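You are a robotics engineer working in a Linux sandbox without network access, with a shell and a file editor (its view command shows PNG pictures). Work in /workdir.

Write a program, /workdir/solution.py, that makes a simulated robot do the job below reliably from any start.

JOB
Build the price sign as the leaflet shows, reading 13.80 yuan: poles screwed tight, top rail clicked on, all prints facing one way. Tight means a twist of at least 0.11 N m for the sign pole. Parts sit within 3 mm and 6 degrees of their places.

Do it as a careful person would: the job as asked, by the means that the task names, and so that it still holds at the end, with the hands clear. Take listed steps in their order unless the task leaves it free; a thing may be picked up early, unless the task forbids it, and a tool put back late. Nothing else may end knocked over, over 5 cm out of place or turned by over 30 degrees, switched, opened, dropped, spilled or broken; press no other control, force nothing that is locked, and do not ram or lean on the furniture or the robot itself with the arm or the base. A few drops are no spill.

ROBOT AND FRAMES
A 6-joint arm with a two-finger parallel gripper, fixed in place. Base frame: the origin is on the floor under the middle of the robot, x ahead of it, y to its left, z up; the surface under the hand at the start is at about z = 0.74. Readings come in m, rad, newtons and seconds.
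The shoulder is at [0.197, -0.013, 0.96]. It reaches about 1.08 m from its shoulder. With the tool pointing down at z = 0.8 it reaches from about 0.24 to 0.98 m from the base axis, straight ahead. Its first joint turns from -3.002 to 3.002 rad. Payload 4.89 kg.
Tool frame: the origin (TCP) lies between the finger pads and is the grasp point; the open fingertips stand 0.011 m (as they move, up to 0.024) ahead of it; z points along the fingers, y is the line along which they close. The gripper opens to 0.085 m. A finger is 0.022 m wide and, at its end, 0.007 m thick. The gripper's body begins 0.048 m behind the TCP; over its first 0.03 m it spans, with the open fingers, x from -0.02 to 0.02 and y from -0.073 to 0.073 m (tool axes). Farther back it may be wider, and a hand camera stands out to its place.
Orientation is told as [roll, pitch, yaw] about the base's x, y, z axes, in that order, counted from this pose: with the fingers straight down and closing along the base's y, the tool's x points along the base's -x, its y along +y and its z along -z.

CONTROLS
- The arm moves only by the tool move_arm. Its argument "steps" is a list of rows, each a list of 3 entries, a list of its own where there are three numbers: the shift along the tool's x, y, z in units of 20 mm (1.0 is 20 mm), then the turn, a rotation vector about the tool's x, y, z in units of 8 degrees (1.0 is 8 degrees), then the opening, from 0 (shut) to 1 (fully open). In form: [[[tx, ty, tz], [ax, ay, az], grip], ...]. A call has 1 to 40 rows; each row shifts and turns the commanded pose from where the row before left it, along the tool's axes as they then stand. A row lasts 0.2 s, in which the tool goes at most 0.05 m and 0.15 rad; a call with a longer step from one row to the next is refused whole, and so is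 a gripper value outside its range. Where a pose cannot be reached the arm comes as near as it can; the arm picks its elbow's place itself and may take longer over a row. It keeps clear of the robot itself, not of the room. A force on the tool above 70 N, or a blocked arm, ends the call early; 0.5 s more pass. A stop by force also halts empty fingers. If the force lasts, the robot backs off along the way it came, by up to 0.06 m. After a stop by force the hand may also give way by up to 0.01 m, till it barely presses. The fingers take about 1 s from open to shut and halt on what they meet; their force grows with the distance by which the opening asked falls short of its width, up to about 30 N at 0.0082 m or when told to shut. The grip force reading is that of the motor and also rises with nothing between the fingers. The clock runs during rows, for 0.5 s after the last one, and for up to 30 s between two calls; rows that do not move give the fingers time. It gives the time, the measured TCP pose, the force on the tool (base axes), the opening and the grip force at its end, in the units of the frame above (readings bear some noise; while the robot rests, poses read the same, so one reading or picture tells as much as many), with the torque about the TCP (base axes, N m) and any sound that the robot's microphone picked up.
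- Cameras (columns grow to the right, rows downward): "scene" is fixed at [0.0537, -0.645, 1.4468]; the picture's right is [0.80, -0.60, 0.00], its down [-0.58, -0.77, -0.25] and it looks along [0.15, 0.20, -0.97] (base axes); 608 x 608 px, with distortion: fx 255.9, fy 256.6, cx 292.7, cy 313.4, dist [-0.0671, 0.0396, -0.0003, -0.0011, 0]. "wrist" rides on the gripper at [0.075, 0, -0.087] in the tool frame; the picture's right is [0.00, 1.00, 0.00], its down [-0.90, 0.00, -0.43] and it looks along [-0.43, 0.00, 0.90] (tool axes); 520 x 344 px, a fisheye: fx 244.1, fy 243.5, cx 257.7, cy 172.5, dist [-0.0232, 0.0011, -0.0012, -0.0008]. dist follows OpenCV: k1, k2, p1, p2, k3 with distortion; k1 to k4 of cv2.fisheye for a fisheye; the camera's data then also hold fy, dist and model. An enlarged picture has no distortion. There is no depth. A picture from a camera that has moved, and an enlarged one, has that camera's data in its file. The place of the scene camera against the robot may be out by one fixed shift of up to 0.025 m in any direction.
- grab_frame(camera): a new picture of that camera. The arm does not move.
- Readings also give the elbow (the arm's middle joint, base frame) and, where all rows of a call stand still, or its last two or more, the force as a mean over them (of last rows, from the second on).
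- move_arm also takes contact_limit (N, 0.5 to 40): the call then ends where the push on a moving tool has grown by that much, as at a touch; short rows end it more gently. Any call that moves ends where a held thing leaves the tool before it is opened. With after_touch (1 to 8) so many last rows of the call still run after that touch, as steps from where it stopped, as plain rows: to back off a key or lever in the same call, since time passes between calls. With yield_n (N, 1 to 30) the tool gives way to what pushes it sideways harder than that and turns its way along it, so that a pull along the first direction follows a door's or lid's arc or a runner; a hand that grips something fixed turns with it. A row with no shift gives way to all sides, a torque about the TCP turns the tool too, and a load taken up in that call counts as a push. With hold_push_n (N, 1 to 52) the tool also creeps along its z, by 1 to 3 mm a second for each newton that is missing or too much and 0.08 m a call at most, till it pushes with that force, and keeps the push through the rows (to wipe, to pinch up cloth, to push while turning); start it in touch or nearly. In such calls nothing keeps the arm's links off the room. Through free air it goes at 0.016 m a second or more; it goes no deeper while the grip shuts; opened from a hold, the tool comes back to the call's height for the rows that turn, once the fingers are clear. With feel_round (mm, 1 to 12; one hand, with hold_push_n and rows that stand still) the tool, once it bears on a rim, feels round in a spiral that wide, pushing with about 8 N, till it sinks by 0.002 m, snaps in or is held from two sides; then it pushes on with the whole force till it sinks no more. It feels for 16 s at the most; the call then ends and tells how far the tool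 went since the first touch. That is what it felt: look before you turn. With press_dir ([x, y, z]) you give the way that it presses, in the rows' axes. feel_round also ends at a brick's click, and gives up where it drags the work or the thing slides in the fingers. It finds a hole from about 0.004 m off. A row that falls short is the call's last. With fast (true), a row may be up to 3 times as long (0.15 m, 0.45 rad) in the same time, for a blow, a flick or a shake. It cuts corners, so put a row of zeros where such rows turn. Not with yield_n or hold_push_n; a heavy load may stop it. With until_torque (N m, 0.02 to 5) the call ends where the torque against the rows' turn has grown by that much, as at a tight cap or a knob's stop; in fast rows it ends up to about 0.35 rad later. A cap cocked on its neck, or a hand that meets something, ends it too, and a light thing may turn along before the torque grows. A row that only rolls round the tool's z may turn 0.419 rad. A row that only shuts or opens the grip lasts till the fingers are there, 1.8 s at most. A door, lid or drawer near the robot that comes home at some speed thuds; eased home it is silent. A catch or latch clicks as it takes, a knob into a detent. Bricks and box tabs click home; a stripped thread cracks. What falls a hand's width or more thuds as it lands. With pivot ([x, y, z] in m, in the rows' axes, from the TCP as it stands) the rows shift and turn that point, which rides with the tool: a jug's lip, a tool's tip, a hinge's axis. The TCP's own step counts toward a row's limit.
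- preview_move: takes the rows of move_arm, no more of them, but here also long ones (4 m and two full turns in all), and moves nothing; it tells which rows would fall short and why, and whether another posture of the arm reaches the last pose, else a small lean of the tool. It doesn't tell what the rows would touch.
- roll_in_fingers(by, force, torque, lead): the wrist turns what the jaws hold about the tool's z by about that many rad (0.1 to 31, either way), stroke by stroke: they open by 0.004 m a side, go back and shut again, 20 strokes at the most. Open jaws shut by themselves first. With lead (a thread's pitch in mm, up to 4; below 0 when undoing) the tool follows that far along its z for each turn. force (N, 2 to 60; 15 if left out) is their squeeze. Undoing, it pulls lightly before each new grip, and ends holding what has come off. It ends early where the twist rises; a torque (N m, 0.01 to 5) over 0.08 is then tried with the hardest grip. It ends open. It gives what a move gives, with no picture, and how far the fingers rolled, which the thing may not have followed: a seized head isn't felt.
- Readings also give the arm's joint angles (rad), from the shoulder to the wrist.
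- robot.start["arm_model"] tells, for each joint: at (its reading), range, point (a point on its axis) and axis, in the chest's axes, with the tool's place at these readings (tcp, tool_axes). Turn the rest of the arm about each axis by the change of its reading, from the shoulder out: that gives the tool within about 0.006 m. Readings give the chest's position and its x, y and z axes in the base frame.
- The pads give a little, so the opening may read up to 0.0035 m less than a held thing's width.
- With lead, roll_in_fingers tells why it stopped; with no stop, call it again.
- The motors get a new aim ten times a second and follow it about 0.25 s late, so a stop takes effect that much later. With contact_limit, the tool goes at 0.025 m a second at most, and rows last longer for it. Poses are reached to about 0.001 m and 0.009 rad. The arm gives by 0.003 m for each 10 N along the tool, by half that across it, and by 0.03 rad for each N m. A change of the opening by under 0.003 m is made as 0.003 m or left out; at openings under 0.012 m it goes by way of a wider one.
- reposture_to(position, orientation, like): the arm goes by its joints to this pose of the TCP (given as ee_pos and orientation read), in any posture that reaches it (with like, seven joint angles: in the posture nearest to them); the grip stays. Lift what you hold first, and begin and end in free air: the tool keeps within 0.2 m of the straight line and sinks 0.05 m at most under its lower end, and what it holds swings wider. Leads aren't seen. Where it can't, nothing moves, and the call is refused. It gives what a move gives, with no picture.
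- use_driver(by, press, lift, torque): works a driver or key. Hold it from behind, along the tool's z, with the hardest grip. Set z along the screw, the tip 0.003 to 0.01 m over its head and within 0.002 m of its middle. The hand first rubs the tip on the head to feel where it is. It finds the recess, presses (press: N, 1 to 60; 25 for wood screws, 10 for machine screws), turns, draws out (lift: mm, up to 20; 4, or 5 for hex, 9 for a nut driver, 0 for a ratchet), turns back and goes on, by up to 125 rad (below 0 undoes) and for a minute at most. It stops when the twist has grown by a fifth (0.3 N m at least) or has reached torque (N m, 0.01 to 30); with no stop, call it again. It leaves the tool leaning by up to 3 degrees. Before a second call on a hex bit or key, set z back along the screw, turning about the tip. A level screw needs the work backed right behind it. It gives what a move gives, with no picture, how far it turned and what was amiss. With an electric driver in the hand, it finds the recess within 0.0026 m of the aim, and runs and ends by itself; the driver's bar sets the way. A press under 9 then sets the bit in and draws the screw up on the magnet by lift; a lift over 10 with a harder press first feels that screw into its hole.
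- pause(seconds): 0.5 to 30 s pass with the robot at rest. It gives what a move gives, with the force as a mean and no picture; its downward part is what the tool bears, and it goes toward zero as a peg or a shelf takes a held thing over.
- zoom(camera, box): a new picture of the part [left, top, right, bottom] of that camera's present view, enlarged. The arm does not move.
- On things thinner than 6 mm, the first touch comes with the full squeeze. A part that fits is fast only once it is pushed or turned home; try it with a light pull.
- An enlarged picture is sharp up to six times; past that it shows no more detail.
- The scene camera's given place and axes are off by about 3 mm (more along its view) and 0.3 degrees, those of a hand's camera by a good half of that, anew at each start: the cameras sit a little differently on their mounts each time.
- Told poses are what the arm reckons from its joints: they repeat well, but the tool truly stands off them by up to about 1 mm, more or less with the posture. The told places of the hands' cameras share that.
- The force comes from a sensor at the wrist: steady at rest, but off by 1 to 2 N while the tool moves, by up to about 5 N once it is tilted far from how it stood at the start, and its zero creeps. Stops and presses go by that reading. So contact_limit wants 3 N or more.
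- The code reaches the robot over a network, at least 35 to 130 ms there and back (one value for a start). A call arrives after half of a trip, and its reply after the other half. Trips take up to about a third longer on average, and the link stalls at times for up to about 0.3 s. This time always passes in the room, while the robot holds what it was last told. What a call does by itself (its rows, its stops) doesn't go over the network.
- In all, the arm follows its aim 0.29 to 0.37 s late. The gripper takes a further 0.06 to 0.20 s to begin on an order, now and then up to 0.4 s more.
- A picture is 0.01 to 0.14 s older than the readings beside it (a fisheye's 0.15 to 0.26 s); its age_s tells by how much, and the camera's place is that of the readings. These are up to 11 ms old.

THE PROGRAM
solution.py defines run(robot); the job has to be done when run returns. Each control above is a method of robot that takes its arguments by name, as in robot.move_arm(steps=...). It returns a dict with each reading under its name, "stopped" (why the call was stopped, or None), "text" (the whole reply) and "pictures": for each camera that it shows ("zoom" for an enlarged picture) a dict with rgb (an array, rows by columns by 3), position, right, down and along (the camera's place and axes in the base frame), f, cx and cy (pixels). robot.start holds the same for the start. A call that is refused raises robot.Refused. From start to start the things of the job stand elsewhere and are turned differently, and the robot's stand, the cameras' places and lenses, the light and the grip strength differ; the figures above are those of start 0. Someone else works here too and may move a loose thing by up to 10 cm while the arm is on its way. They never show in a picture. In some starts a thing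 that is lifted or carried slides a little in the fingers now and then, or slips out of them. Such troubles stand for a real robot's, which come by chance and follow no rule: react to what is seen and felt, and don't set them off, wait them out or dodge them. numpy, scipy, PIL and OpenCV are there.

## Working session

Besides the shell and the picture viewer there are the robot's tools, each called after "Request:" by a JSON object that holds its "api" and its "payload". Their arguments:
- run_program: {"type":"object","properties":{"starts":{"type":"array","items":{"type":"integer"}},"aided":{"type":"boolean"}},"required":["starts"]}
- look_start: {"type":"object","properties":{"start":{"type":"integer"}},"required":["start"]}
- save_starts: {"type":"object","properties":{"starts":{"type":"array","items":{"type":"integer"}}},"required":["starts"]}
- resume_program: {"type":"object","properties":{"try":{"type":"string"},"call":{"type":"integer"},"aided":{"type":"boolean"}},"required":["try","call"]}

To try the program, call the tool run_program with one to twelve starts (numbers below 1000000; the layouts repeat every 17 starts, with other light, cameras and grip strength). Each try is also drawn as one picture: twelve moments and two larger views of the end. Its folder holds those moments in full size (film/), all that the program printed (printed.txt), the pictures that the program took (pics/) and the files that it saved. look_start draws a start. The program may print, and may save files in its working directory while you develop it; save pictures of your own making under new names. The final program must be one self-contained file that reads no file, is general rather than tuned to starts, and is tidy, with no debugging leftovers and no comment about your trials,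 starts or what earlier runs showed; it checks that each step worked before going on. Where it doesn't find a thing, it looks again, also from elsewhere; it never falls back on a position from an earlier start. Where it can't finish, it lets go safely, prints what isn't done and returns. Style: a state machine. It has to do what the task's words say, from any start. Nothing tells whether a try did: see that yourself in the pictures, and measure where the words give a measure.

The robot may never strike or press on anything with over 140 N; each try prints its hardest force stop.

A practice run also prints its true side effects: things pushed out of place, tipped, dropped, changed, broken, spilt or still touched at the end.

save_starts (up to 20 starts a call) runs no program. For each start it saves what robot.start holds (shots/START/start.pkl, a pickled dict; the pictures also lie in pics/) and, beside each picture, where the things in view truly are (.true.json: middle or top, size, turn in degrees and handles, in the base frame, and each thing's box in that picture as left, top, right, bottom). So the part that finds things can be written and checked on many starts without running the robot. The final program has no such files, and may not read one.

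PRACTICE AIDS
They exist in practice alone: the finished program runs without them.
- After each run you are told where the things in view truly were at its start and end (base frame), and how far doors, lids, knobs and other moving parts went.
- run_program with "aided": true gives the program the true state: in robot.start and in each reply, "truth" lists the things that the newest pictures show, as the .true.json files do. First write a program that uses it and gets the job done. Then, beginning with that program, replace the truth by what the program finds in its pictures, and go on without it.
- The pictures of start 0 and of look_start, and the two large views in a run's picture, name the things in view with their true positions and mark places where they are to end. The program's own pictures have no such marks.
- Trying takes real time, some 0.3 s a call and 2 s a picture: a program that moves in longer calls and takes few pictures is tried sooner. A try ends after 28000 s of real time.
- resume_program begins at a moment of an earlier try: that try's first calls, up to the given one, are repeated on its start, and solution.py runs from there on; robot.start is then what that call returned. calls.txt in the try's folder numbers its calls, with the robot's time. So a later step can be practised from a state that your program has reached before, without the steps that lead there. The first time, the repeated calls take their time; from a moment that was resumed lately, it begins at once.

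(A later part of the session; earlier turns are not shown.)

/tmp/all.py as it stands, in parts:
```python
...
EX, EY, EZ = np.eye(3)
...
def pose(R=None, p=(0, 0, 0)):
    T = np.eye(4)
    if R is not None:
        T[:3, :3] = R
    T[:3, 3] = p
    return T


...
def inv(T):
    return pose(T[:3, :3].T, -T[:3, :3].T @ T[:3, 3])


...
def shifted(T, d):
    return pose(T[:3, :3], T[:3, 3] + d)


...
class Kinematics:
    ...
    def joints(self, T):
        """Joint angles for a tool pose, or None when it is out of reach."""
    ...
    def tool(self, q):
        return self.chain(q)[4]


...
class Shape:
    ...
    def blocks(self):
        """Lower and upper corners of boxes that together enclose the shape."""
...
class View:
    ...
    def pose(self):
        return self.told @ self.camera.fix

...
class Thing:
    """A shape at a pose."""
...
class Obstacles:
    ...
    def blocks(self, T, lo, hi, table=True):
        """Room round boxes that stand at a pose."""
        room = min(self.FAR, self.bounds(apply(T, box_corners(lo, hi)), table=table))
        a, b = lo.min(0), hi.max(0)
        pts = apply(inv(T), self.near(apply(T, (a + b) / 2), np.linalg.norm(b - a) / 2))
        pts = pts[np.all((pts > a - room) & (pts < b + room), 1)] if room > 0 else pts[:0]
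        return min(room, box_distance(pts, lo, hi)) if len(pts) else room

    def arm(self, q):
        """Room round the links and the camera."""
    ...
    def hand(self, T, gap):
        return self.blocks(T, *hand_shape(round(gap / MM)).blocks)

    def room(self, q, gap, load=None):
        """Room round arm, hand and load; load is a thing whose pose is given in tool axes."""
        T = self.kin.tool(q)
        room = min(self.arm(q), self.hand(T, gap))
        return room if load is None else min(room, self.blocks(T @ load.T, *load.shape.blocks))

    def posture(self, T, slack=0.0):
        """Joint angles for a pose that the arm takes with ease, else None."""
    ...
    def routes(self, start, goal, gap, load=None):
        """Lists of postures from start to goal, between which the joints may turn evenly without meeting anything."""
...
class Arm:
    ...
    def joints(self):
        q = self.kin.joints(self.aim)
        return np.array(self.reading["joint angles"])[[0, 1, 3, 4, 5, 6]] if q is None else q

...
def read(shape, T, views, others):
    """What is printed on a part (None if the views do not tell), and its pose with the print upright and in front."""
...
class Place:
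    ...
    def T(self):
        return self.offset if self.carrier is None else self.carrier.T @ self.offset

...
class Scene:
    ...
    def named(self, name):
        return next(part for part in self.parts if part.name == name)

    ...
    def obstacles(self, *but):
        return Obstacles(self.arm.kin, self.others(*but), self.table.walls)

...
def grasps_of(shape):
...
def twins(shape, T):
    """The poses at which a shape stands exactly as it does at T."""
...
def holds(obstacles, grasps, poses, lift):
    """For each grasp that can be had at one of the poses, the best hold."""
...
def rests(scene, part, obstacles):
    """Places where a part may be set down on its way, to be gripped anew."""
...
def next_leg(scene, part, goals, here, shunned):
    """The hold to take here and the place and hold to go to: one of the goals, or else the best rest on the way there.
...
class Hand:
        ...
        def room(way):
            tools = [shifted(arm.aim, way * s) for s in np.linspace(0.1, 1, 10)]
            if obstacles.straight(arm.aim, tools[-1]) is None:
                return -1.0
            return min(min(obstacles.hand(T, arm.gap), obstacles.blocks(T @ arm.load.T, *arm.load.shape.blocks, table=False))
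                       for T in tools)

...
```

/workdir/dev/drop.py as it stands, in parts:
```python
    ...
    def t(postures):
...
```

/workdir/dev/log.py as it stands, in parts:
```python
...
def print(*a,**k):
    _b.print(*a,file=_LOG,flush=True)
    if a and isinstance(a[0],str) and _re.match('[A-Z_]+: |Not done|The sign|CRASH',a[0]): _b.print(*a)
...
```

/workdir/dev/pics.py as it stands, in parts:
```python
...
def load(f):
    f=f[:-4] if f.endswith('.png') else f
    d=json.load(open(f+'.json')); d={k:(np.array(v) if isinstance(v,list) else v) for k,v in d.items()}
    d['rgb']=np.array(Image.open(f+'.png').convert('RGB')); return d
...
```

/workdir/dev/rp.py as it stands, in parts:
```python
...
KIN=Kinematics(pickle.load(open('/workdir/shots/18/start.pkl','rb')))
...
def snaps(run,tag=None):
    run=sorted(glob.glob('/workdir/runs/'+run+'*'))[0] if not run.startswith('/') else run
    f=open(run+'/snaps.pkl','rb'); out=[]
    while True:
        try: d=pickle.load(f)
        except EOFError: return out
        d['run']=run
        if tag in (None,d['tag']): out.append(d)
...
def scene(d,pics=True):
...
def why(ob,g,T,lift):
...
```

```bash
cd /workdir; cat > dev/t_z.py <<'E'
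exec(open('/workdir/dev/rp.py').read())
for run in ('033_start24','033_start29'):
    d=snaps(run,'plan')[-4]; sc=scene(d,False); p=sc.part; ob=sc.obstacles(p); gs=grasps_of(p.shape)
    rs=rests(sc,p,ob)[:6]; print(run)
    for g in gs:
        if g.rough and g.width<0.01: print(g.G[:3,3]*1000,g.G[:3,2],'cam up' if g.G[2,0]>0 else 'cam dn',[why(ob,g,pl.T,0.042)[:4] for pl in rs+[sc.goal]])
    for g in gs:
        w=[why(ob,g,T,0.042)[:4] for T in [p.T]+[pl.T for pl in rs]]
        if g.width>0.01 and w[0]=='OK' and 'OK' in w[1:]: print(g.G[:3,3]*1000,g.G[:3,2],g.G[:3,0],w)
E
python3 dev/t_z.py | sed "s/'//g" | cut -c1-130; for s in 16 25; do dev/lg 033_start$s 150 | sed -n '/INJECT: drop put in the name card/,/^Done/p' | grep -E "^ plan|^[A-Z]+: | drag"; done
```

```text
033_start24
[-62.25   0.    53.25] [ 0.71  0.   -0.71] cam dn [link, reac, flat, reac, OK, flat, OK]
[-62.25   0.    53.25] [ 0.71  0.   -0.71] cam up [link, reac, flat, reac, link, flat, OK]
[-58.99   0.    55.98] [ 0.57  0.   -0.82] cam dn [link, reac, flat, reac, link, flat, OK]
[-58.99   0.    55.98] [ 0.57  0.   -0.82] cam up [link, reac, flat, reac, link, flat, OK]
[-64.98   0.    49.99] [ 0.82  0.   -0.57] cam dn [link, reac, flat, reac, OK, flat, OK]
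[-64.98   0.    49.99] [ 0.82  0.   -0.57] cam up [link, reac, flat, reac, OK, flat, OK]
[-55.31   0.    58.11] [ 0.42  0.   -0.91] cam dn [link, reac, flat, reac, link, flat, OK]
[-55.31   0.    58.11] [ 0.42  0.   -0.91] cam up [hand, reac, flat, reac, link, flat, OK]
[-67.11   0.    46.31] [ 0.91  0.   -0.42] cam dn [link, reac, flat, reac, OK, flat, OK]
[-67.11   0.    46.31] [ 0.91  0.   -0.42] cam up [link, reac, flat, reac, OK, flat, OK]
[62.25  0.   53.25] [-0.71  0.   -0.71] cam up [reac, flat, link, link, flat, reac, reac]
[62.25  0.   53.25] [-0.71  0.   -0.71] cam dn [reac, flat, OK, link, flat, reac, reac]
[58.99  0.   55.98] [-0.57  0.   -0.82] cam up [reac, flat, link, link, flat, reac, reac]
[58.99  0.   55.98] [-0.57  0.   -0.82] cam dn [reac, flat, link, link, flat, reac, reac]
[64.98  0.   49.99] [-0.82  0.   -0.57] cam up [reac, flat, OK, link, flat, reac, reac]
[64.98  0.   49.99] [-0.82  0.   -0.57] cam dn [reac, flat, OK, link, flat, reac, reac]
[55.31  0.   58.11] [-0.42  0.   -0.91] cam up [reac, flat, link, hand, flat, reac, stra]
[55.31  0.   58.11] [-0.42  0.   -0.91] cam dn [reac, flat, link, link, flat, reac, stra]
[67.11  0.   46.31] [-0.91  0.   -0.42] cam up [reac, flat, OK, link, flat, reac, reac]
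[67.11  0.   46.31] [-0.91  0.   -0.42] cam dn [reac, flat, OK, link, flat, reac, reac]
[-41.9 -19.3  30. ] [0.5  0.87 0.  ] [-0.87  0.5   0.  ] [OK, flat, OK, flat, flat, reac, flat]
[-35.06 -18.58  30.  ] [-0.67  0.74  0.  ] [-0.74 -0.67  0.  ] [OK, flat, flat, OK, flat, flat, reac]
[-44.94 -18.58  30.  ] [0.67 0.74 0.  ] [-0.74  0.67  0.  ] [OK, flat, OK, flat, flat, reac, flat]
[  1.9 -19.3  30. ] [-0.5   0.87  0.  ] [-0.87 -0.5   0.  ] [OK, flat, flat, OK, flat, flat, reac]
[ -1.9 -19.3  30. ] [0.5  0.87 0.  ] [-0.87  0.5   0.  ] [OK, flat, OK, flat, flat, reac, flat]
[  4.94 -18.58  30.  ] [-0.67  0.74  0.  ] [-0.74 -0.67  0.  ] [OK, flat, flat, OK, flat, flat, reac]
[ -4.94 -18.58  30.  ] [0.67 0.74 0.  ] [-0.74  0.67  0.  ] [OK, flat, OK, flat, flat, reac, flat]
[ 41.9 -19.3  30. ] [-0.5   0.87  0.  ] [-0.87 -0.5   0.  ] [OK, flat, flat, OK, flat, flat, reac]
[ 38.1 -19.3  30. ] [0.5  0.87 0.  ] [-0.87  0.5   0.  ] [OK, flat, OK, flat, flat, reac, flat]
[ 44.94 -18.58  30.  ] [-0.67  0.74  0.  ] [-0.74 -0.67  0.  ] [OK, flat, flat, OK, flat, flat, reac]
[ 35.06 -18.58  30.  ] [0.67 0.74 0.  ] [-0.74  0.67  0.  ] [OK, flat, OK, flat, flat, reac, flat]
033_start29
[-62.25   0.    53.25] [ 0.71  0.   -0.71] cam dn [link, reac, flat, reac, OK, flat, OK]
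[-62.25   0.    53.25] [ 0.71  0.   -0.71] cam up [link, reac, flat, reac, OK, flat, OK]
[-58.99   0.    55.98] [ 0.57  0.   -0.82] cam dn [link, reac, flat, reac, link, flat, OK]
[-58.99   0.    55.98] [ 0.57  0.   -0.82] cam up [link, reac, flat, reac, link, flat, OK]
[-64.98   0.    49.99] [ 0.82  0.   -0.57] cam dn [link, reac, flat, reac, OK, flat, post]
[-64.98   0.    49.99] [ 0.82  0.   -0.57] cam up [link, reac, flat, reac, OK, flat, post]
[-55.31   0.    58.11] [ 0.42  0.   -0.91] cam dn [OK, reac, flat, reac, link, flat, OK]
[-55.31   0.    58.11] [ 0.42  0.   -0.91] cam up [OK, reac, flat, reac, link, flat, OK]
[-67.11   0.    46.31] [ 0.91  0.   -0.42] cam dn [link, reac, flat, reac, OK, flat, post]
[-67.11   0.    46.31] [ 0.91  0.   -0.42] cam up [link, reac, flat, reac, OK, flat, post]
[62.25  0.   53.25] [-0.71  0.   -0.71] cam up [reac, flat, OK, link, flat, reac, OK]
[62.25  0.   53.25] [-0.71  0.   -0.71] cam dn [reac, flat, OK, link, flat, reac, OK]
[58.99  0.   55.98] [-0.57  0.   -0.82] cam up [reac, flat, link, link, flat, reac, OK]
[58.99  0.   55.98] [-0.57  0.   -0.82] cam dn [reac, flat, link, link, flat, reac, OK]
[64.98  0.   49.99] [-0.82  0.   -0.57] cam up [reac, flat, OK, link, flat, reac, OK]
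[64.98  0.   49.99] [-0.82  0.   -0.57] cam dn [reac, flat, OK, link, flat, reac, OK]
[55.31  0.   58.11] [-0.42  0.   -0.91] cam up [reac, flat, link, OK, flat, reac, OK]
[55.31  0.   58.11] [-0.42  0.   -0.91] cam dn [reac, flat, link, OK, flat, reac, OK]
[67.11  0.   46.31] [-0.91  0.   -0.42] cam up [reac, flat, OK, link, flat, reac, OK]
[67.11  0.   46.31] [-0.91  0.   -0.42] cam dn [reac, flat, OK, link, flat, reac, OK]
[-41.9  19.3  30. ] [ 0.5  -0.87  0.  ] [ 0.87  0.5  -0.  ] [OK, flat, reac, flat, flat, OK, flat]
[-41.9  19.3  30. ] [ 0.5  -0.87  0.  ] [-0.87 -0.5   0.  ] [OK, flat, reac, flat, flat, OK, flat]
[-38.1  19.3  30. ] [-0.5  -0.87  0.  ] [ 0.87 -0.5   0.  ] [OK, flat, flat, reac, flat, flat, OK]
[-44.94  18.58  30.  ] [ 0.67 -0.74  0.  ] [ 0.74  0.67 -0.  ] [OK, flat, reac, flat, flat, OK, flat]
[-44.94  18.58  30.  ] [ 0.67 -0.74  0.  ] [-0.74 -0.67  0.  ] [OK, flat, reac, flat, flat, OK, flat]
[-1.9 19.3 30. ] [ 0.5  -0.87  0.  ] [ 0.87  0.5  -0.  ] [OK, flat, reac, flat, flat, OK, flat]
[-1.9 19.3 30. ] [ 0.5  -0.87  0.  ] [-0.87 -0.5   0.  ] [OK, flat, reac, flat, flat, OK, flat]
[-4.94 18.58 30.  ] [ 0.67 -0.74  0.  ] [ 0.74  0.67 -0.  ] [OK, flat, reac, flat, flat, OK, flat]
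[-4.94 18.58 30.  ] [ 0.67 -0.74  0.  ] [-0.74 -0.67  0.  ] [OK, flat, reac, flat, flat, OK, flat]
[38.1 19.3 30. ] [ 0.5  -0.87  0.  ] [-0.87 -0.5   0.  ] [OK, flat, reac, flat, flat, OK, flat]
[35.06 18.58 30.  ] [ 0.67 -0.74  0.  ] [ 0.74  0.67 -0.  ] [OK, flat, reac, flat, flat, OK, flat]
[35.06 18.58 30.  ] [ 0.67 -0.74  0.  ] [-0.74 -0.67  0.  ] [OK, flat, reac, flat, flat, OK, flat]
INJECT: drop put in the name card 13 17
PLACE: the part slipped out of the fingers
== drag call 1123 t 2037
 drag name card z=[ 0. 0. -1.] way [-19.1 -46.2 0. ]
 plan name card rough=True w=60 open=[78, 78] goal=False carrier=card holder z=[ 0.5 -0.9 0. ] p=[38.1 19.3 30. ]
 plan name card rough=False w=4 open=[22, 22] goal=True carrier=frame z=[ 0.5 0. -0.9] p=[-12.2 0. 57.1]
INJECT: drop put in the name card 0 18
PLACE: the part slipped out of the fingers
 plan name card rough=True w=60 open=[78, 78] goal=False carrier=card holder z=[ 0.7 -0.7 0. ] p=[35.1 18.6 30. ]
TAKE: the name card is no longer where it was
 plan name card rough=False w=4 open=[22, 22] goal=True carrier=frame z=[-0.3 0. -1. ] p=[ 6.3 0. 59.6]
```

```bash
cd /workdir; sed -n '/INJECT/,$p' runs/033_start32*/log.txt | cut -c1-210 | grep -v "pause\|zoom" | tail -42 | head -24; echo; grep -B12 -A3 -m1 "cannot be looked" runs/033_start17*/log.txt | grep -v "pause\|zoom" | cut -c1-200; echo; grep -B8 -A1 -m1 "no clear way" runs/033_start18*/log.txt | grep -v "pause\|zoom"| cut -c1-200;  grep -B8 -A1 -m1 "no clear way" runs/033_start16*/log.txt | grep -v "pause\|zoom"| cut -c1-200; tail -25 runs/033_start32*/calls.txt | cut -c1-150 | head -8
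```

```text
      fit 35 inspect FRAME OK 0.76 0.77 139 [ 0.1  0.2 -0.3] [ 0.2 -0.   0.1] ERR [ 0.3  0.1 -0.3] tilt 77/78
RECOVER: the base cannot be looked at
== recover call 250 t 670 real 1169
      fit 36 inspect FRAME OK 0.74 0.75 137 [-0.1  0.3 -0.4] [0.2 0.  0.1] ERR [ 0.2  0.3 -0.7] tilt 77/78
RECOVER: the base cannot be looked at
== recover call 251 t 670 real 1239
      fit 37 inspect FRAME OK 0.73 0.74 139 [-0.   0.3 -0.6] [0. 0. 0.] ERR [ 0.2  0.6 -1.3] tilt 77/78
RECOVER: the base cannot be looked at
== recover call 252 t 670 real 1323
      fit 38 inspect FRAME OK 0.75 0.74 147 [ 0.   0.2 -0.5] [0.1 0.  0.1] ERR [ 0.2 -0.2 -1.6] tilt 76/78
RECOVER: the base cannot be looked at
== recover call 253 t 670 real 1398
      fit 39 inspect FRAME OK 0.76 0.75 146 [-0.   0.2 -0.2] [0.  0.  0.1] ERR [ 0.2 -0.1 -1.8] tilt 76/78
RECOVER: the base cannot be looked at
== recover call 254 t 670 real 1452
      fit 40 inspect FRAME OK 0.76 0.76 149 [0.2 0.2 0.2] [ 0.1 -0.1  0.1] ERR [-0.   0.3 -0.7] tilt 76/78
RECOVER: the base cannot be looked at
== recover call 255 t 670 real 1517
      fit 41 inspect FRAME OK 0.75 0.73 144 [-0.2  0.1 -0.8] [0.  0.2 0. ] ERR [-0.1  0.4 -1.4] tilt 76/78
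RECOVER: the base cannot be looked at
== recover call 256 t 670 real 1584
      fit 42 inspect FRAME OK 0.76 0.74 146 [-0.   0.1 -0.3] [0.  0.  0.1] ERR [-0.2  0.5 -1.7] tilt 76/77
RECOVER: the base cannot be looked at
== recover call 257 t 670 real 1639

  [535] move_arm {'steps': 14} t: 1149.5; ee_pos: [0.2251, -0.4056, 1.0521]; ft_force: [-0.8, 0.2, 1.2]; finger_gap: 0.025
  [539] move_arm {'steps': 21} t: 1155.8; ee_pos: [0.2519, -0.4862, 1.0825]; ft_force: [-1.1, 0.3, 0.9]; finger_gap: 0.025
      fit 87 settle FRAME OK 0.98 0.93 307 [-0.5 -0.7  0.3] [-1.1  0.1  0. ] ERR [ 0.2 -1.2 -0.2] tilt 1/0
      fit 88 settle RAIL OK 0.98 0.87 258 [ 0.3 -0.9 -0.9] [ 0.4  0.  -0.2] ERR [ 0.4 -1.3 -1.1] tilt 1/0
     error top rail 1.1 0.9 0.5°
Done: click on the top rail.
== next call 541 t 1157 real 1746
== find call 541 t 1157 real 1746
FIND: the name card cannot be looked at
== recover call 582 t 1157 real 1761
  [584] move_arm {'steps': 9} t: 1166.8; ee_pos: [0.2892, -0.6334, 1.0245]; ft_force: [-0.5, 0.1, -1.1]; finger_gap: 0.025

      fit 119 settle CARD OK 0.99 0.99 342 [-1.   1.   2.2] [ 0.9 -0.1  0.2] ERR [ 0.4  0.6 -0.6] tilt 89/90
      read name 
== plan call 860 t 1626 real 2415
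     plan name card rough=True w=60 open=[78, 78] goal=False carrier=None z=[0. 1. 0.] p=[-40.  -18.3  30. ]
== take call 860 t 1626 real 2424
  [861] move_arm {'steps': 2} t: 1632.5; ee_pos: [0.6289, 0.694, 0.9077]; ft_force: [0.2, 0.3, -0.2]; finger_gap: 0.0785
TAKE: there is no clear way to where the hand should go
== recover call 861 t 1632 real 2429
  [667] move_arm {'steps': 1} t: 1316.2; ee_pos: [0.4225, 0.6265, 0.7913]; ft_force: [1.1, -1.2, 0.6]; finger_gap: 0.0459
  [668] move_arm {'steps': 7, 'contact_limit': 7} t: 1318.3; ee_pos: [0.4349, 0.6179, 0.765]; ft_force: [1.7, -1.9, 0.0]; finger_gap: 0.0459
  [669] move_arm {'steps': 2} t: 1319.8; ee_pos: [0.4349, 0.618, 0.7653]; ft_force: [1.3, -1.0, 0.0]; finger_gap: 0.036
  [670] move_arm {'steps': 6} t: 1321.9; ee_pos: [0.4348, 0.6186, 0.8102]; ft_force: [0.9, -0.8, -0.6]; finger_gap: 0.036
      fit 86 inspect TILE OK 1.00 1.00 74 [-0.1  0.3  0.3] [0.1 0.2 0. ] ERR [ 1.1  0.4 -0.5] tilt 90/90
== place call 672 t 1323 real 1970
PLACE: there is no clear way to where the hand should go
== recover call 672 t 1323 real 1970
252 723.7 s zoom
253 747.0 s zoom
254 771.1 s zoom
255 788.8 s zoom
256 808.5 s zoom
257 830.7 s zoom
258 843.7 s zoom
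259 856.3 s zoom
```

```bash
cd /workdir; cat > dev/t_z.py <<'E'
exec(open('/workdir/dev/rp.py').read())
def q_of(sc): return KIN.joints(sc.arm.aim)
# 32
d=snaps('033_start32','inspect')[-3]; sc=scene(d,False); a=sc.arm; ob=sc.obstacles(); q=q_of(sc)
print('32',q,a.aim[:3,3],a.aim[:3,2],'room',ob.room(q,a.gap,a.load),ob.arm(q),ob.hand(a.aim,a.gap),'load',ob.blocks(a.aim@a.load.T,*a.load.shape.blocks),ob.posture(a.aim))
for r,call in (('033_start18',860),('033_start16',672)):
    d=[d for d in snaps(r,'plan') if d['call']<=call][-1]; sc=scene(d,False); p=sc.part; ob=sc.obstacles(p)
    here=holds(ob,grasps_of(p.shape),twins(p.shape,p.T),0.045); leg=next_leg(sc,p,[sc.goal],here,collections.Counter())
    h,pl,h2=leg; tool=h.T@h.grasp.G; t2=h2.T@h2.grasp.G
    if call==860: A,B,load,ob=sc.arm.aim,tool@pose(p=-0.045*EZ),None,sc.obstacles()
    else: A,B,load=shifted(tool,0.045*EZ),shifted(t2,(pl.entry+0.03)*EZ),Thing(p.shape,inv(h.grasp.G))
    qa,qb=KIN.joints(A),ob.posture(B); print(r,qa,qb,[ob.room(q,h.opening,load) for q in (qa,qb)],A[:3,3],B[:3,3],B[:3,2],len(list(ob.routes(qa,qb,h.opening,load))))
d=snaps('033_start17','settle'); d=[x for x in d if x['call']<=541][-1]; sc=scene(d,False)
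card=sc.named('name card'); print(card.middle,card.T[:3,1],sc.table.walls,sc.table.extent, sc.arm.aim[:3,3], q_of(sc))
E
python3 dev/t_z.py; sed -n '542,548p' runs/033_start17*/calls.txt | cut -c1-250; dev/lg 033_start32 200 | sed -n '/INJECT/,/no clear way/p' | tail -12
```

```text
32 [0.89 0.61 1.99 2.96 2.23 1.01] [0.45 0.46 0.83] [ 0.65 -0.17 -0.74] room 0.010878070530991327 0.04 0.02019332828058116 load 0.010878070530991287 [0.89 0.61 1.99 2.96 2.23 1.01]
033_start18 [0.72 0.98 0.78 1.97 1.54 1.46] [ 0.78  1.3   0.34  1.64  1.57 -2.36] [0.04, 0.007540825893666496] [0.63 0.69 0.91] [0.6  0.73 0.81] [-0.  0. -1.] 0
033_start16 [1.01 0.82 1.36 2.14 2.09 1.65] [0.56 0.64 1.75 1.42 1.09 0.3 ] [0.011419574228959225, np.float64(0.030000000000000027)] [0.43 0.62 0.81] [0.27 0.42 0.81] [-0.87  0.   -0.5 ] 0
[ 0.11 -0.74  0.78] [ 0.64 -0.77  0.  ] [(array([-0.71, -0.71, -0.  ]), np.float64(0.8442852869876468)), (array([0.71, 0.71, 0.  ]), np.float64(0.4497199620357907)), (array([ 0.71, -0.71, -0.  ]), np.float64(1.0733881866063053))] (array([-0.33, -1.36,  0.74]), array([1.08, 0.05, 0.74])) [ 0.25 -0.49  1.08] [-1.38 -0.01  1.79  1.92  1.73  2.49]
542 1158.3 s preview_move
543 1158.5 s preview_move
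544 1158.7 s preview_move
545 1158.9 s preview_move
546 1159.0 s preview_move
547 1159.3 s preview_move
548 1159.5 s preview_move
 fit 30 settle FRAME OK 0.83 0.81 447 [ 0. 2. -0.8] [ 2.1 0.1 -0.8] ERR [-0. 0.4 0.5] tilt 77/78
 fit 31 settle STAND OK 0.95 0.92 196 [-0.3 1. 0.1] [-0.1 0.1 -0. ] ERR [ 0.6 -0.4 -0.4] tilt 0/0
== find call 230 t 632
 fit 32 settle FRAME OK 0.88 0.87 482 [-0.5 -0.4 -0.3] [-0.1 0.1 0.1] ERR [-0.5 -0.1 0.2] tilt 77/78
== plan call 238 t 644
 plan frame rough=True w=14 open=[32, 32] goal=False carrier=None z=[ 0. 0.6 -0.8] p=[-115. -12. 87.1]
== take call 238 t 644
 fit 33 approach FRAME OK 0.87 0.83 209 [ 0.8 0.4 -0.5] [-0. 0.1 0.3] ERR [ 0.4 0.7 -0.3] tilt 77/78
 [245] mv{7, cl7} [0.4549, 0.4609, 0.7846]; F[2.1, -0.3, 1.3]; gap 0.0319
 fit 34 inspect FRAME OK 0.77 0.77 127 [0.4 0.7 0.3] [ 0.5 -0.2 0.3] ERR [ 0.2 0.1 -0.1] tilt 77/78
== place call 249 t 670
PLACE: there is no clear way to where the hand should go
```

```bash
cd /workdir; cat > dev/t_z.py <<'E'
exec(open('/workdir/dev/rp.py').read())
for run in sys.argv[1:]:
    r=glob.glob('/workdir/runs/'+run+'*')[0]; T={int(l.split()[0]):float(l.split()[1]) for l in open(r+'/calls.txt') if l.split()[0].isdigit()}
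    print(run,[l.strip()[:40] for l in open(r+'/log.txt') if 'INJECT' in l and 'pole' in l]); seen={}; 
    for d in snaps(run):
        for call,tool,gap,load,truth in d['views']:
            if not load: seen[call]=[(t['centre'][:2],t['yaw']) for t in truth if 'pole' in t['name'] and t['tilt']>45 and t['centre'][2]>0.7]
    last=None; out=[]
    for c in sorted(seen):
        if seen[c] and seen[c]!=last: out.append('%.0fs %s'%(T[c],' '.join('(%.0f,%.0f|%.0f)'%(p[0]*1000,p[1]*1000,y) for p,y in seen[c]))); last=seen[c]
    print('  ','; '.join(out[:26]))
E
python3 dev/t_z.py 033_start27 033_start23 033_start20 033_start19 033_start24 033_start18 033_start16
```

```text
033_start27 ['INJECT: drop screw on the second pole 4 ']
   93s (764,593|95) (795,446|-40); 178s (478,473|135) (795,446|-40); 370s (795,446|-40)
033_start23 ['INJECT: drop screw on the first pole 13 ', 'INJECT: drop screw on the second pole 10']
   96s (554,772|-11) (542,427|-31); 172s (421,514|-45) (542,427|-31); 381s (542,427|-31)
033_start20 ['INJECT: drop screw on the second pole 6 ']
   94s (571,481|-78) (779,474|133); 291s (779,474|133)
033_start19 ['INJECT: drop set the frame on the poles ']
   92s (731,409|-32) (674,728|-114); 130s (639,371|-112) (674,728|-114); 347s (674,728|-114)
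033_start24 ['INJECT: drop screw on the first pole 8 2', 'INJECT: drop screw on the second pole 2 ', 'INJECT: drop set the frame on the poles ']
   94s (408,347|76) (835,665|-15); 125s (348,407|-12) (835,665|-15); 198s (311,521|174) (835,665|-15); 402s (835,665|-15); 603s (417,412|135)
033_start18 ['INJECT: drop screw on the first pole 6 1', 'INJECT: drop screw on the second pole 6 ', 'INJECT: drop set the frame on the poles ']
   100s (368,587|120) (533,689|-27); 173s (368,587|120) (440,653|-101); 381s (368,587|120); 429s (437,690|-127); 534s (275,528|135)
033_start16 ['INJECT: drop screw on the first pole 6 2', 'INJECT: drop screw on the second pole 13', 'INJECT: drop set the frame on the poles ']
   99s (704,90|179) (370,362|-154); 145s (704,90|179) (302,274|104); 256s (704,90|179) (416,364|-90); 284s (704,90|179) (417,364|-90); 488s (704,90|179); 543s (752,269|-138)
```

```bash
cd /workdir; for s in 20 27; do echo "### $s"; dev/lg 033_start$s 135 | sed -n '/INJECT/,$p' | grep -v "STAND\|BASE\|^== plan\|== recover" | head -34; done
```

```text
### 20
INJECT: drop screw on the second pole 6 26
 [126] mv{2} [0.7396, 0.4997, 0.8819]; F[0.6, 0.5, -0.1]; gap 0.034; heard: thud, thud
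PLACE: the part slipped out of the fingers
 guesses pole 
 guesses pole [371 590 799] [384 595 799] [389 602 803] [379 579 798] [385 586 794]
 guesses pole 
 fit 18 settle POLE BAD 0.24 0.39 41 [ 2.3 -1.3 1.9] [ 2.9 -1.6 -0.2] ERR! [ 0.4 -13.2 15.9] tilt 152/0
 guesses pole 
 fit 19 settle POLE BAD 0.30 0.33 48 [-1.1 -0.8 4.4] [-3.7 -1. 1.5] ERR! [-0.2 -7.5 2.1] tilt 161/0
 guesses pole [373 565 748]
 fit 20 settle POLE OK 0.63 0.56 74 [-0.7 -4. -1.7] [-0.3 0.6 0.1] ERR! [22.3 42.6 -1.7] tilt 90/0
== find call 200 t 431
 guesses pole [404 607 807]
 fit 22 settle POLE BAD 0.53 0.63 9 [1.9 2.2 5.9] [ 0.7 -1.8 -0. ] ERR! [-26.3 0.8 25.2] tilt 61/0
 guesses pole 
 guesses pole [370 585 801] [379 599 799] [389 602 804] [378 580 797] [381 588 797]
 guesses pole 
 fit 23 settle POLE BAD 0.31 0.34 61 [4.9 0.3 2.3] [ 6.8 -4. -0.1] ERR! [ -2.5 -16.4 3. ] tilt 144/0
 guesses pole 
 fit 24 settle POLE BAD 0.25 0.30 46 [ 0.1 -3.1 2.3] [ 0. -1.9 0. ] ERR! [ 1.6 -14.6 3. ] tilt 151/0
 guesses pole [373 566 749]
 fit 25 settle POLE OK 0.59 0.52 75 [ 1. -3.4 -1.2] [-1.6 -0.3 -0. ] ERR! [ 8.8 48.2 -1.5] tilt 90/0
 plan pole rough=True w=70 open=[85, 85] goal=False carrier=None z=[-1. 0. 0.] p=[21.4 0. 35. ]
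== take call 272 t 524
 fit 26 approach POLE OK 0.57 0.57 34 [-0.2 0.6 2.4] [0.4 0.2 0. ] ERR! [-36. 34. 0.3] tilt 90/0
 [279] mv{7, cl7} [0.3652, 0.5625, 0.7713]; F[-0.3, 0.7, -0.5]; gap 0.0852
TAKE: the fingers did not close on the pole
== find call 290 t 582
 guesses pole [385 587 834] [365 573 864] [361 565 883] [368 584 852] [397 590 827]
 fit 28 settle POLE BAD 1.00 0.91 9 [-0.3 -0.3 0.2] [-4.5 5.8 -0. ] ERR! [-9.4 8.9 72.2] tilt 27/0
 guesses pole 
 guesses pole [371 590 799] [379 597 798] [375 584 810] [384 578 795] [387 587 794]
 guesses pole 
 fit 29 settle POLE BAD 0.25 0.35 46 [ 1.8 4.3 -3.4] [ 2.6 -0.1 0.1] ERR! [ 0.3 12.7 -3.3] tilt 28/0
### 27
INJECT: drop screw on the second pole 4 16
 [160] mv{2} [0.7404, 0.4277, 0.8538]; F[0.4, 0.6, -0.4]; gap 0.0344; heard: thud
PLACE: the part slipped out of the fingers
 guesses pole 
 guesses pole [355 588 843] [363 586 825] [363 586 845] [363 591 827] [365 586 831]
 guesses pole [350 595 760]
 fit 23 settle POLE BAD 0.10 0.18 12 [ 2.6 -3.2 -3.7] [-6.3 -2.7 0. ] ERR! [ -6.3 -34.9 -19.9] tilt 90/0
 guesses pole 
 fit 24 settle POLE BAD 0.25 0.27 43 [ 6.6 -2.4 -1. ] [-8.8 -4.3 -0. ] ERR! [ -3.2 -9. -29.3] tilt 163/0
 guesses pole [350 589 764] [349 603 773] [355 597 763] [359 600 758] [352 585 760]
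 fit 25 settle POLE BAD 0.40 0.33 49 [0.8 0.2 2.2] [ 4.6 9.4 -0. ] ERR! [16.6 28.9 -7.8] tilt 112/0
 guesses pole [376 580 801] [362 585 831] [375 590 797] [366 583 797] [364 585 780]
 guesses pole 
 fit 26 settle POLE OK 0.47 0.44 84 [-1.3 0. -4.7] [0.4 6.4 0.1] ERR! [ 3.1 -10.8 6.7] tilt 153/0
== find call 270 t 573
 guesses pole [367 607 764] [374 604 761]
 fit 28 settle POLE BAD 0.43 0.48 75 [ 6.7 8.3 -1.5] [ 7.3 -5.5 -0. ] ERR! [ 4.8 12.6 -10.9] tilt 35/0
 guesses pole 
 guesses pole [363 592 800] [359 582 801] [364 591 811]
 guesses pole 
 fit 29 settle POLE BAD 0.24 0.27 41 [ 0.6 -0.6 -7.1] [-3.1 1.1 -0. ] ERR! [ -2.4 -10.4 5.9] tilt 155/0
 guesses pole [371 603 775]
 fit 30 settle POLE BAD 0.31 0.35 56 [-2.4 0.6 -4.2] [ 1.3 6.4 -0. ] ERR! [ 1.7 -11.8 7.6] tilt 153/0
 guesses pole 
 fit 31 settle POLE BAD 0.21 0.24 38 [-1.9 2.9 -2.6] [2.6 0.2 0. ] ERR! [ 0. -18.1 7.9] tilt 130/0
 guesses pole [362 586 833] [361 576 801] [371 588 835] [374 581 807] [359 584 799]
 guesses pole [372 565 760] [370 561 748]
 fit 32 settle POLE OK 0.73 0.73 40 [ 2.7 -0.5 1.6] [-1.3 -0.4 -0. ] ERR! [ 32.5 -40.4 0.9] tilt 89/0
 plan pole rough=True w=70 open=[85, 85] goal=False carrier=None z=[-1. 0. 0.] p=[21.4 0. 35. ]
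== take call 378 t 708
 fit 33 approach POLE BAD 0.35 0.36 21 [ 0. -0.4 0.7] [-0.5 0.2 0. ] ERR! [-35.7 -33.8 0.8] tilt 90/0
TAKE: the pole is no longer where it was
== find call 391 t 756
 guesses pole [349 571 871] [384 579 838] [353 587 823] [387 583 830] [389 587 820]
```

```bash
cd /workdir; wc -l src/*.py dev/*.py; cat src/l_job.py
```

```text
   149 src/a_geom.py
   189 src/b_shapes.py
    89 src/c_parts.py
   360 src/d_vision.py
   134 src/e_world.py
   129 src/f_arm.py
    74 src/g_eyes.py
    55 src/h_table.py
   146 src/h_zsearch.py
    60 src/h_zzprints.py
   274 src/i_scene.py
   192 src/j_grasps.py
   217 src/k_hand.py
   288 src/l_job.py
    17 dev/ck.py
    13 dev/dims.py
    21 dev/drop.py
    60 dev/e1.py
    14 dev/e2.py
    23 dev/e3.py
    13 dev/e4.py
    47 dev/e5.py
    85 dev/e6.py
    19 dev/e7.py
    72 dev/fitdims.py
    12 dev/fm.py
    41 dev/lib.py
    99 dev/log.py
    10 dev/mont.py
    49 dev/mover.py
    35 dev/pics.py
    46 dev/rp.py
     6 dev/sub.py
    20 dev/t_cal.py
    15 dev/t_cal2.py
    17 dev/t_find.py
    12 dev/t_fit.py
    23 dev/t_pad.py
    18 dev/t_plan.py
    18 dev/t_pole.py
    17 dev/t_poles.py
    23 dev/t_x.py
    10 dev/t_y.py
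    11 dev/t_z.py
    17 dev/truth.py
    35 dev/x1.py
    36 dev/x2.py
    22 dev/x3.py
    16 dev/x4.py
    18 dev/x5.py
  3366 total


# ---------------------------------------------------------------- the job

Step = collections.namedtuple("Step", "words part legend carrier place entry rest")
STEPS = [*(Step(f"screw on the {nth} pole", "pole", None, "base", (x, 0, 12), 12, 8)
           for nth, x in zip(("first", "second"), STUDS)),
         Step("set the frame on the poles", "frame", None, "base", (0, 0, 82), 14, 5),
         *(Step(f"put in the {glyph.replace('Y', 'yuan')} tile", "tile", glyph, "frame", (x, 0, 15.6), 40, 8)
           for glyph, x in zip(PRICE, SLOTS)),
         Step("click on the top rail", "top rail", None, "frame", (0, 0, 75.6), 8.4, 6),
         Step("put in the name card", "name card", None, "frame", (-21.7, 0, 86.4), 13, 5),
         Step("put in the starburst", "starburst", None, "frame", (92, 0, 86.4), 20, 6)]
State = enum.Enum("State", "SURVEY NEXT FIND PLAN CLEAR DRAG TAKE PLACE SCREW CLICK CHECK REVIEW RECOVER GIVE_UP PARK END")


class Job:
    """The state machine. Each state is the method of that name, and gives the state that follows."""

    PATIENCE = 12
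    TORQUE = 0.2

    def __init__(self, robot):
        self.robot, self.arm = robot, Arm(robot)
        self.scene = Scene(self.arm)
        self.hand = Hand(self.scene)
        self.todo, self.done, self.views = list(STEPS), {}, []
        self.troubles, self.misses, self.reviews, self.shunned = 0, 0, 0, collections.Counter()
        self.part = self.goal = self.leg = None
        self.fastened = False

    def run(self):
        state = State.SURVEY
        while state is not State.END:
            try:
                state = getattr(self, state.name.lower())()
            except (Trouble, self.robot.Refused) as trouble:
                print(f"{state.name}: {trouble}")
                self.troubles += 1
                if state in (State.GIVE_UP, State.PARK):
                    state = State.PARK if state is State.GIVE_UP else State.END
                else:
                    state = State.RECOVER if self.troubles <= self.PATIENCE else State.GIVE_UP

    def survey(self):
        """Find the table and everything on it; each new attempt adds pictures from other places."""
        scene = self.scene
        if scene.table is None:
            self.views = scene.glance()
        self.views += scene.overview(0.37 - 0.03 * min(self.troubles, 3), 20 * (self.troubles % 2))
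        scene.table = Table(self.views, scene.inside)
        sharp = [view for view in self.views if view.fisheye is None]
        scene.discover(sharp)
        scene.calibrate(sharp)
        scene.locate(scene.named("base"))
        return State.NEXT

    def next(self):
        if not self.todo:
            return State.REVIEW
        step, base = self.todo[0], self.scene.named("base")
        if step.part == "frame":
            self.scene.parts = [part for part in self.scene.parts if part.shape is not POLE]
            base.shape = STAND
            base.T = max(twins(BASE, base.T), key=lambda T: T[:3, 1] @ (T[:3, 3] - self.arm.kin.origin))
        if step.part == "name card":
            self.scene.parts = [part for part in self.scene.parts if part.shape is not RAIL]
            self.scene.named("frame").shape = CLOSED_FRAME
        self.goal = Place(self.scene.named(step.carrier), at(*step.place), step.entry, step.rest)
        self.part, self.leg, self.troubles = None, None, 0
        self.fastened = self.arm.clicked = False
        self.shunned.clear()
        return State.FIND

    def choose(self, step):
        """The part that a step calls for: the nearest of its kind, and of the tiles the one with the right print."""
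        spare = [part for part in self.scene.parts if part.name == step.part and part not in self.done.values()]
        spare.sort(key=lambda part: np.linalg.norm(part.middle - self.goal.carrier.middle))
        for unread in [None] + (spare if step.legend else []):
            if unread is not None and unread.legend is None:
                self.scene.locate(unread)
            for part in spare:
                if step.legend in (None, part.legend):
                    return part
        raise Trouble(f"no tile reads {step.legend}")

    def error(self, part, goal):
        """How far a part is from its goal: sideways, in height, and in angle."""
        off = apply(inv(goal.T), part.middle) - part.shape.middle
        if part.shape is POLE:
            angle = misplaced(POLE, part.T, goal.T)[1]
        else:
            angle = min(apart(T, goal.T)[1] for T in twins(part.shape, part.T))
        return math.hypot(off[0], off[1]), abs(off[2]), angle

    def sits(self, part, goal):
        aside, high, angle = self.error(part, goal)
        return math.hypot(aside, high) < 3 * MM and angle < 6 * DEG

    def find(self):
        if self.part is None or self.part.name != self.todo[0].part:
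            self.part = self.choose(self.todo[0])
        self.scene.locate(self.part)
        aside, high, angle = self.error(self.part, self.goal)
        needs_fastening = self.part.shape in (POLE, RAIL)
        if self.sits(self.part, self.goal) and (self.fastened or not needs_fastening):
            return self.finish()
        if needs_fastening and aside < 5 * MM and high < 9 * MM and angle < 8 * DEG:
            return State.SCREW if self.part.shape is POLE else State.CLICK
        return State.PLAN

    def way_for(self, part):
        """The next leg for the step's part towards its goal, or for any other part towards a bare spot."""
        scene, hand, obstacles = self.scene, self.hand, self.scene.obstacles(part)
        if hand.part is None:
            here = holds(obstacles, grasps_of(part.shape), twins(part.shape, part.T), hand.LIFT)
        else:
            hand.grasp = Grasp(inv(self.arm.load.T), hand.grasp.width, 0, hand.grasp.rough or self.misses >= 2)
            here = {hand.grasp: None}
        goals = [self.goal]
        if part.name != self.todo[0].part:
            goals = [place for place in rests(scene, part, obstacles)
                     if place.T[2, 2] > 0.9 and np.linalg.norm(place.T[:3, 3] - part.T[:3, 3]) > 0.1]
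        return next_leg(scene, part, goals, here, self.shunned)

    def plan(self):
        self.troubles += 0.5
        if self.troubles > self.PATIENCE:
            return State.GIVE_UP
        self.leg = self.way_for(self.part)
        if self.leg is not None:
            return State.TAKE if self.hand.part is None else State.PLACE
        if self.hand.part is None:
            return State.CLEAR
        self.hand.set_aside()
        return State.FIND

    def clear(self):
        """No grip will do where the part lies. If the loose frame or rail is what hinders, move that first."""
        for other in self.scene.others(self.part):
            if other.shape in (FRAME, RAIL) and other not in self.done.values():
                other.absent = True
                hinders = self.way_for(self.part) is not None
                other.absent = False
                if hinders:
                    self.part = other
                    self.scene.locate(other)
                    return State.PLAN
        return State.DRAG

    def drag(self):
        """Draw the part into the open, each time by another way."""
        ways = list(itertools.islice(drags(self.scene.obstacles(self.part), self.scene.table, self.part), 3))
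        if not ways:
            raise Trouble(f"the {self.part.name} cannot be got at")
        self.hand.drag(self.part, *ways[self.shunned[State.DRAG] % len(ways)])
        self.shunned[State.DRAG] += 1
        return State.FIND

    def take(self):
        self.misses = 0
        self.hand.grip(self.part, self.leg[0])
        self.hand.lift()
        if self.hand.grasp.rough:
            self.hand.inspect()
        return State.PLACE

    def place(self):
        _, place, hold = self.leg
        self.hand.seat(place.at(hold.T))
        if place is self.goal and self.part.shape is RAIL:
            return State.CLICK
        self.hand.let_go(hold.opening, place.carrier)
        if place is not self.goal:
            return State.FIND
        return State.SCREW if self.part.shape is POLE else State.CHECK

    def top_hold(self):
        """The best hold from straight above on the part where it stands."""
        part, obstacles = self.part, self.scene.obstacles(self.part)
        found = holds(obstacles, grasps_of(part.shape)[:2], twins(part.shape, part.T), 0.02)
        if not found:
            raise Trouble(f"the {part.name} cannot be reached from above")
        return min(found.values(), key=lambda hold: hold.cost + self.shunned[hold.grasp])

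    def screw(self):
        """Screw the pole down till it is tight; if it bound before it was down, undo it a little first."""
        part = self.part
        part.T = shifted(self.goal.T, self.error(part, self.goal)[1] * EZ)
        part.on = self.goal.carrier
        self.hand.approach(part, self.top_hold())
        if self.fastened:
            self.arm.unscrew()
        self.fastened = any(self.arm.screw(self.TORQUE) for _ in range(3))
        self.hand.withdraw()
        if not self.fastened:
            raise Trouble("the pole does not get tight")
        return State.CHECK

    def click(self):
        hand = self.hand
        if hand.part is None:
            hand.grip(self.part, self.top_hold())
        self.fastened = hand.click()
        hand.let_go(hand.grasp.width + 0.012, self.goal.carrier)
        return State.CHECK

    def check(self):
        part = self.part
        part.T = self.goal.T
        self.scene.locate(part)
        if not self.sits(part, self.goal):
            raise Trouble(f"the {part.name} does not sit in its place")
        if part.shape is RAIL and not self.fastened:
            raise Trouble("the top rail did not click")
        return self.finish()

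    def finish(self):
        step = self.todo.pop(0)
        self.part.on, self.done[step] = self.goal.carrier, self.part
        self.part = self.goal = None
        print(f"Done: {step.words}.")
        return State.NEXT

    def review(self):
        """Look at the whole sign from the front. A card or starburst that is out of place is put in again."""
        scene = self.scene
        parts = [scene.named(name) for name in ("base", "frame", "starburst", "name card")]
        views = scene.look(parts, (60, 25), 0.02)
        seen = {part: scene.settle(part, views) for part in parts}
        for step, part in [(step, part) for step, part in self.done.items() if part in scene.parts]:
            goal = Place(scene.named(step.carrier), at(*step.place))
            if part.shape is TILE:
                good = read(TILE, goal.T, views, scene.others(part))[0] in (None, step.legend)
            else:
                if not (seen[part] and self.sits(part, goal)):
                    scene.locate(part)
                good = self.sits(part, goal)
            if not good:
                self.todo.append(step)
                del self.done[step]
        self.reviews += 1
        if not self.todo:
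            print("The sign is built.")
            return State.PARK
        return State.NEXT if self.reviews < 3 and all(step in STEPS[-2:] for step in self.todo) else State.GIVE_UP

    def recover(self):
        """Get clear, see what has become of the part and its carrier, and take the step up again from there."""
        hand, scene = self.hand, self.scene
        if self.leg is not None:
            self.shunned[self.leg[-1].grasp] += 0.5
        self.leg, self.misses = None, self.misses + 1
        hand.withdraw()
        if self.goal is None:
            return State.REVIEW if self.done else State.SURVEY
        if hand.part is not None:
            try:
                hand.inspect()
            except Trouble:
                hand.withdraw()
                if hand.part is not None:
                    hand.set_aside()
        if self.part is not None and self.part.absent and hand.part is None:
            scene.locate(self.part)
        scene.locate(self.goal.carrier)
        return State.FIND if hand.part is None else State.PLAN

    def give_up(self):
        print("Not done: " + ("; ".join(step.words for step in self.todo) or "the last look at the sign") + ".")
        self.hand.withdraw()
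        if self.hand.part is not None:
            self.hand.set_aside()
        return State.PARK

    def park(self):
        """Leave the hand open, well above everything."""
        arm, scene = self.arm, self.scene
        if scene.table is not None:
            spots = scene.bare_spots(0.25, arm.aim[:3, 3])[:1]
            scene.go(q for spot in spots for q in scene.eyes.stances(scene.obstacles(), spot[None], 0.45, 0))
        if self.hand.part is None:
            arm.grip(arm.WIDEST)
        return State.END


def run(robot):
    Job(robot).run()
```

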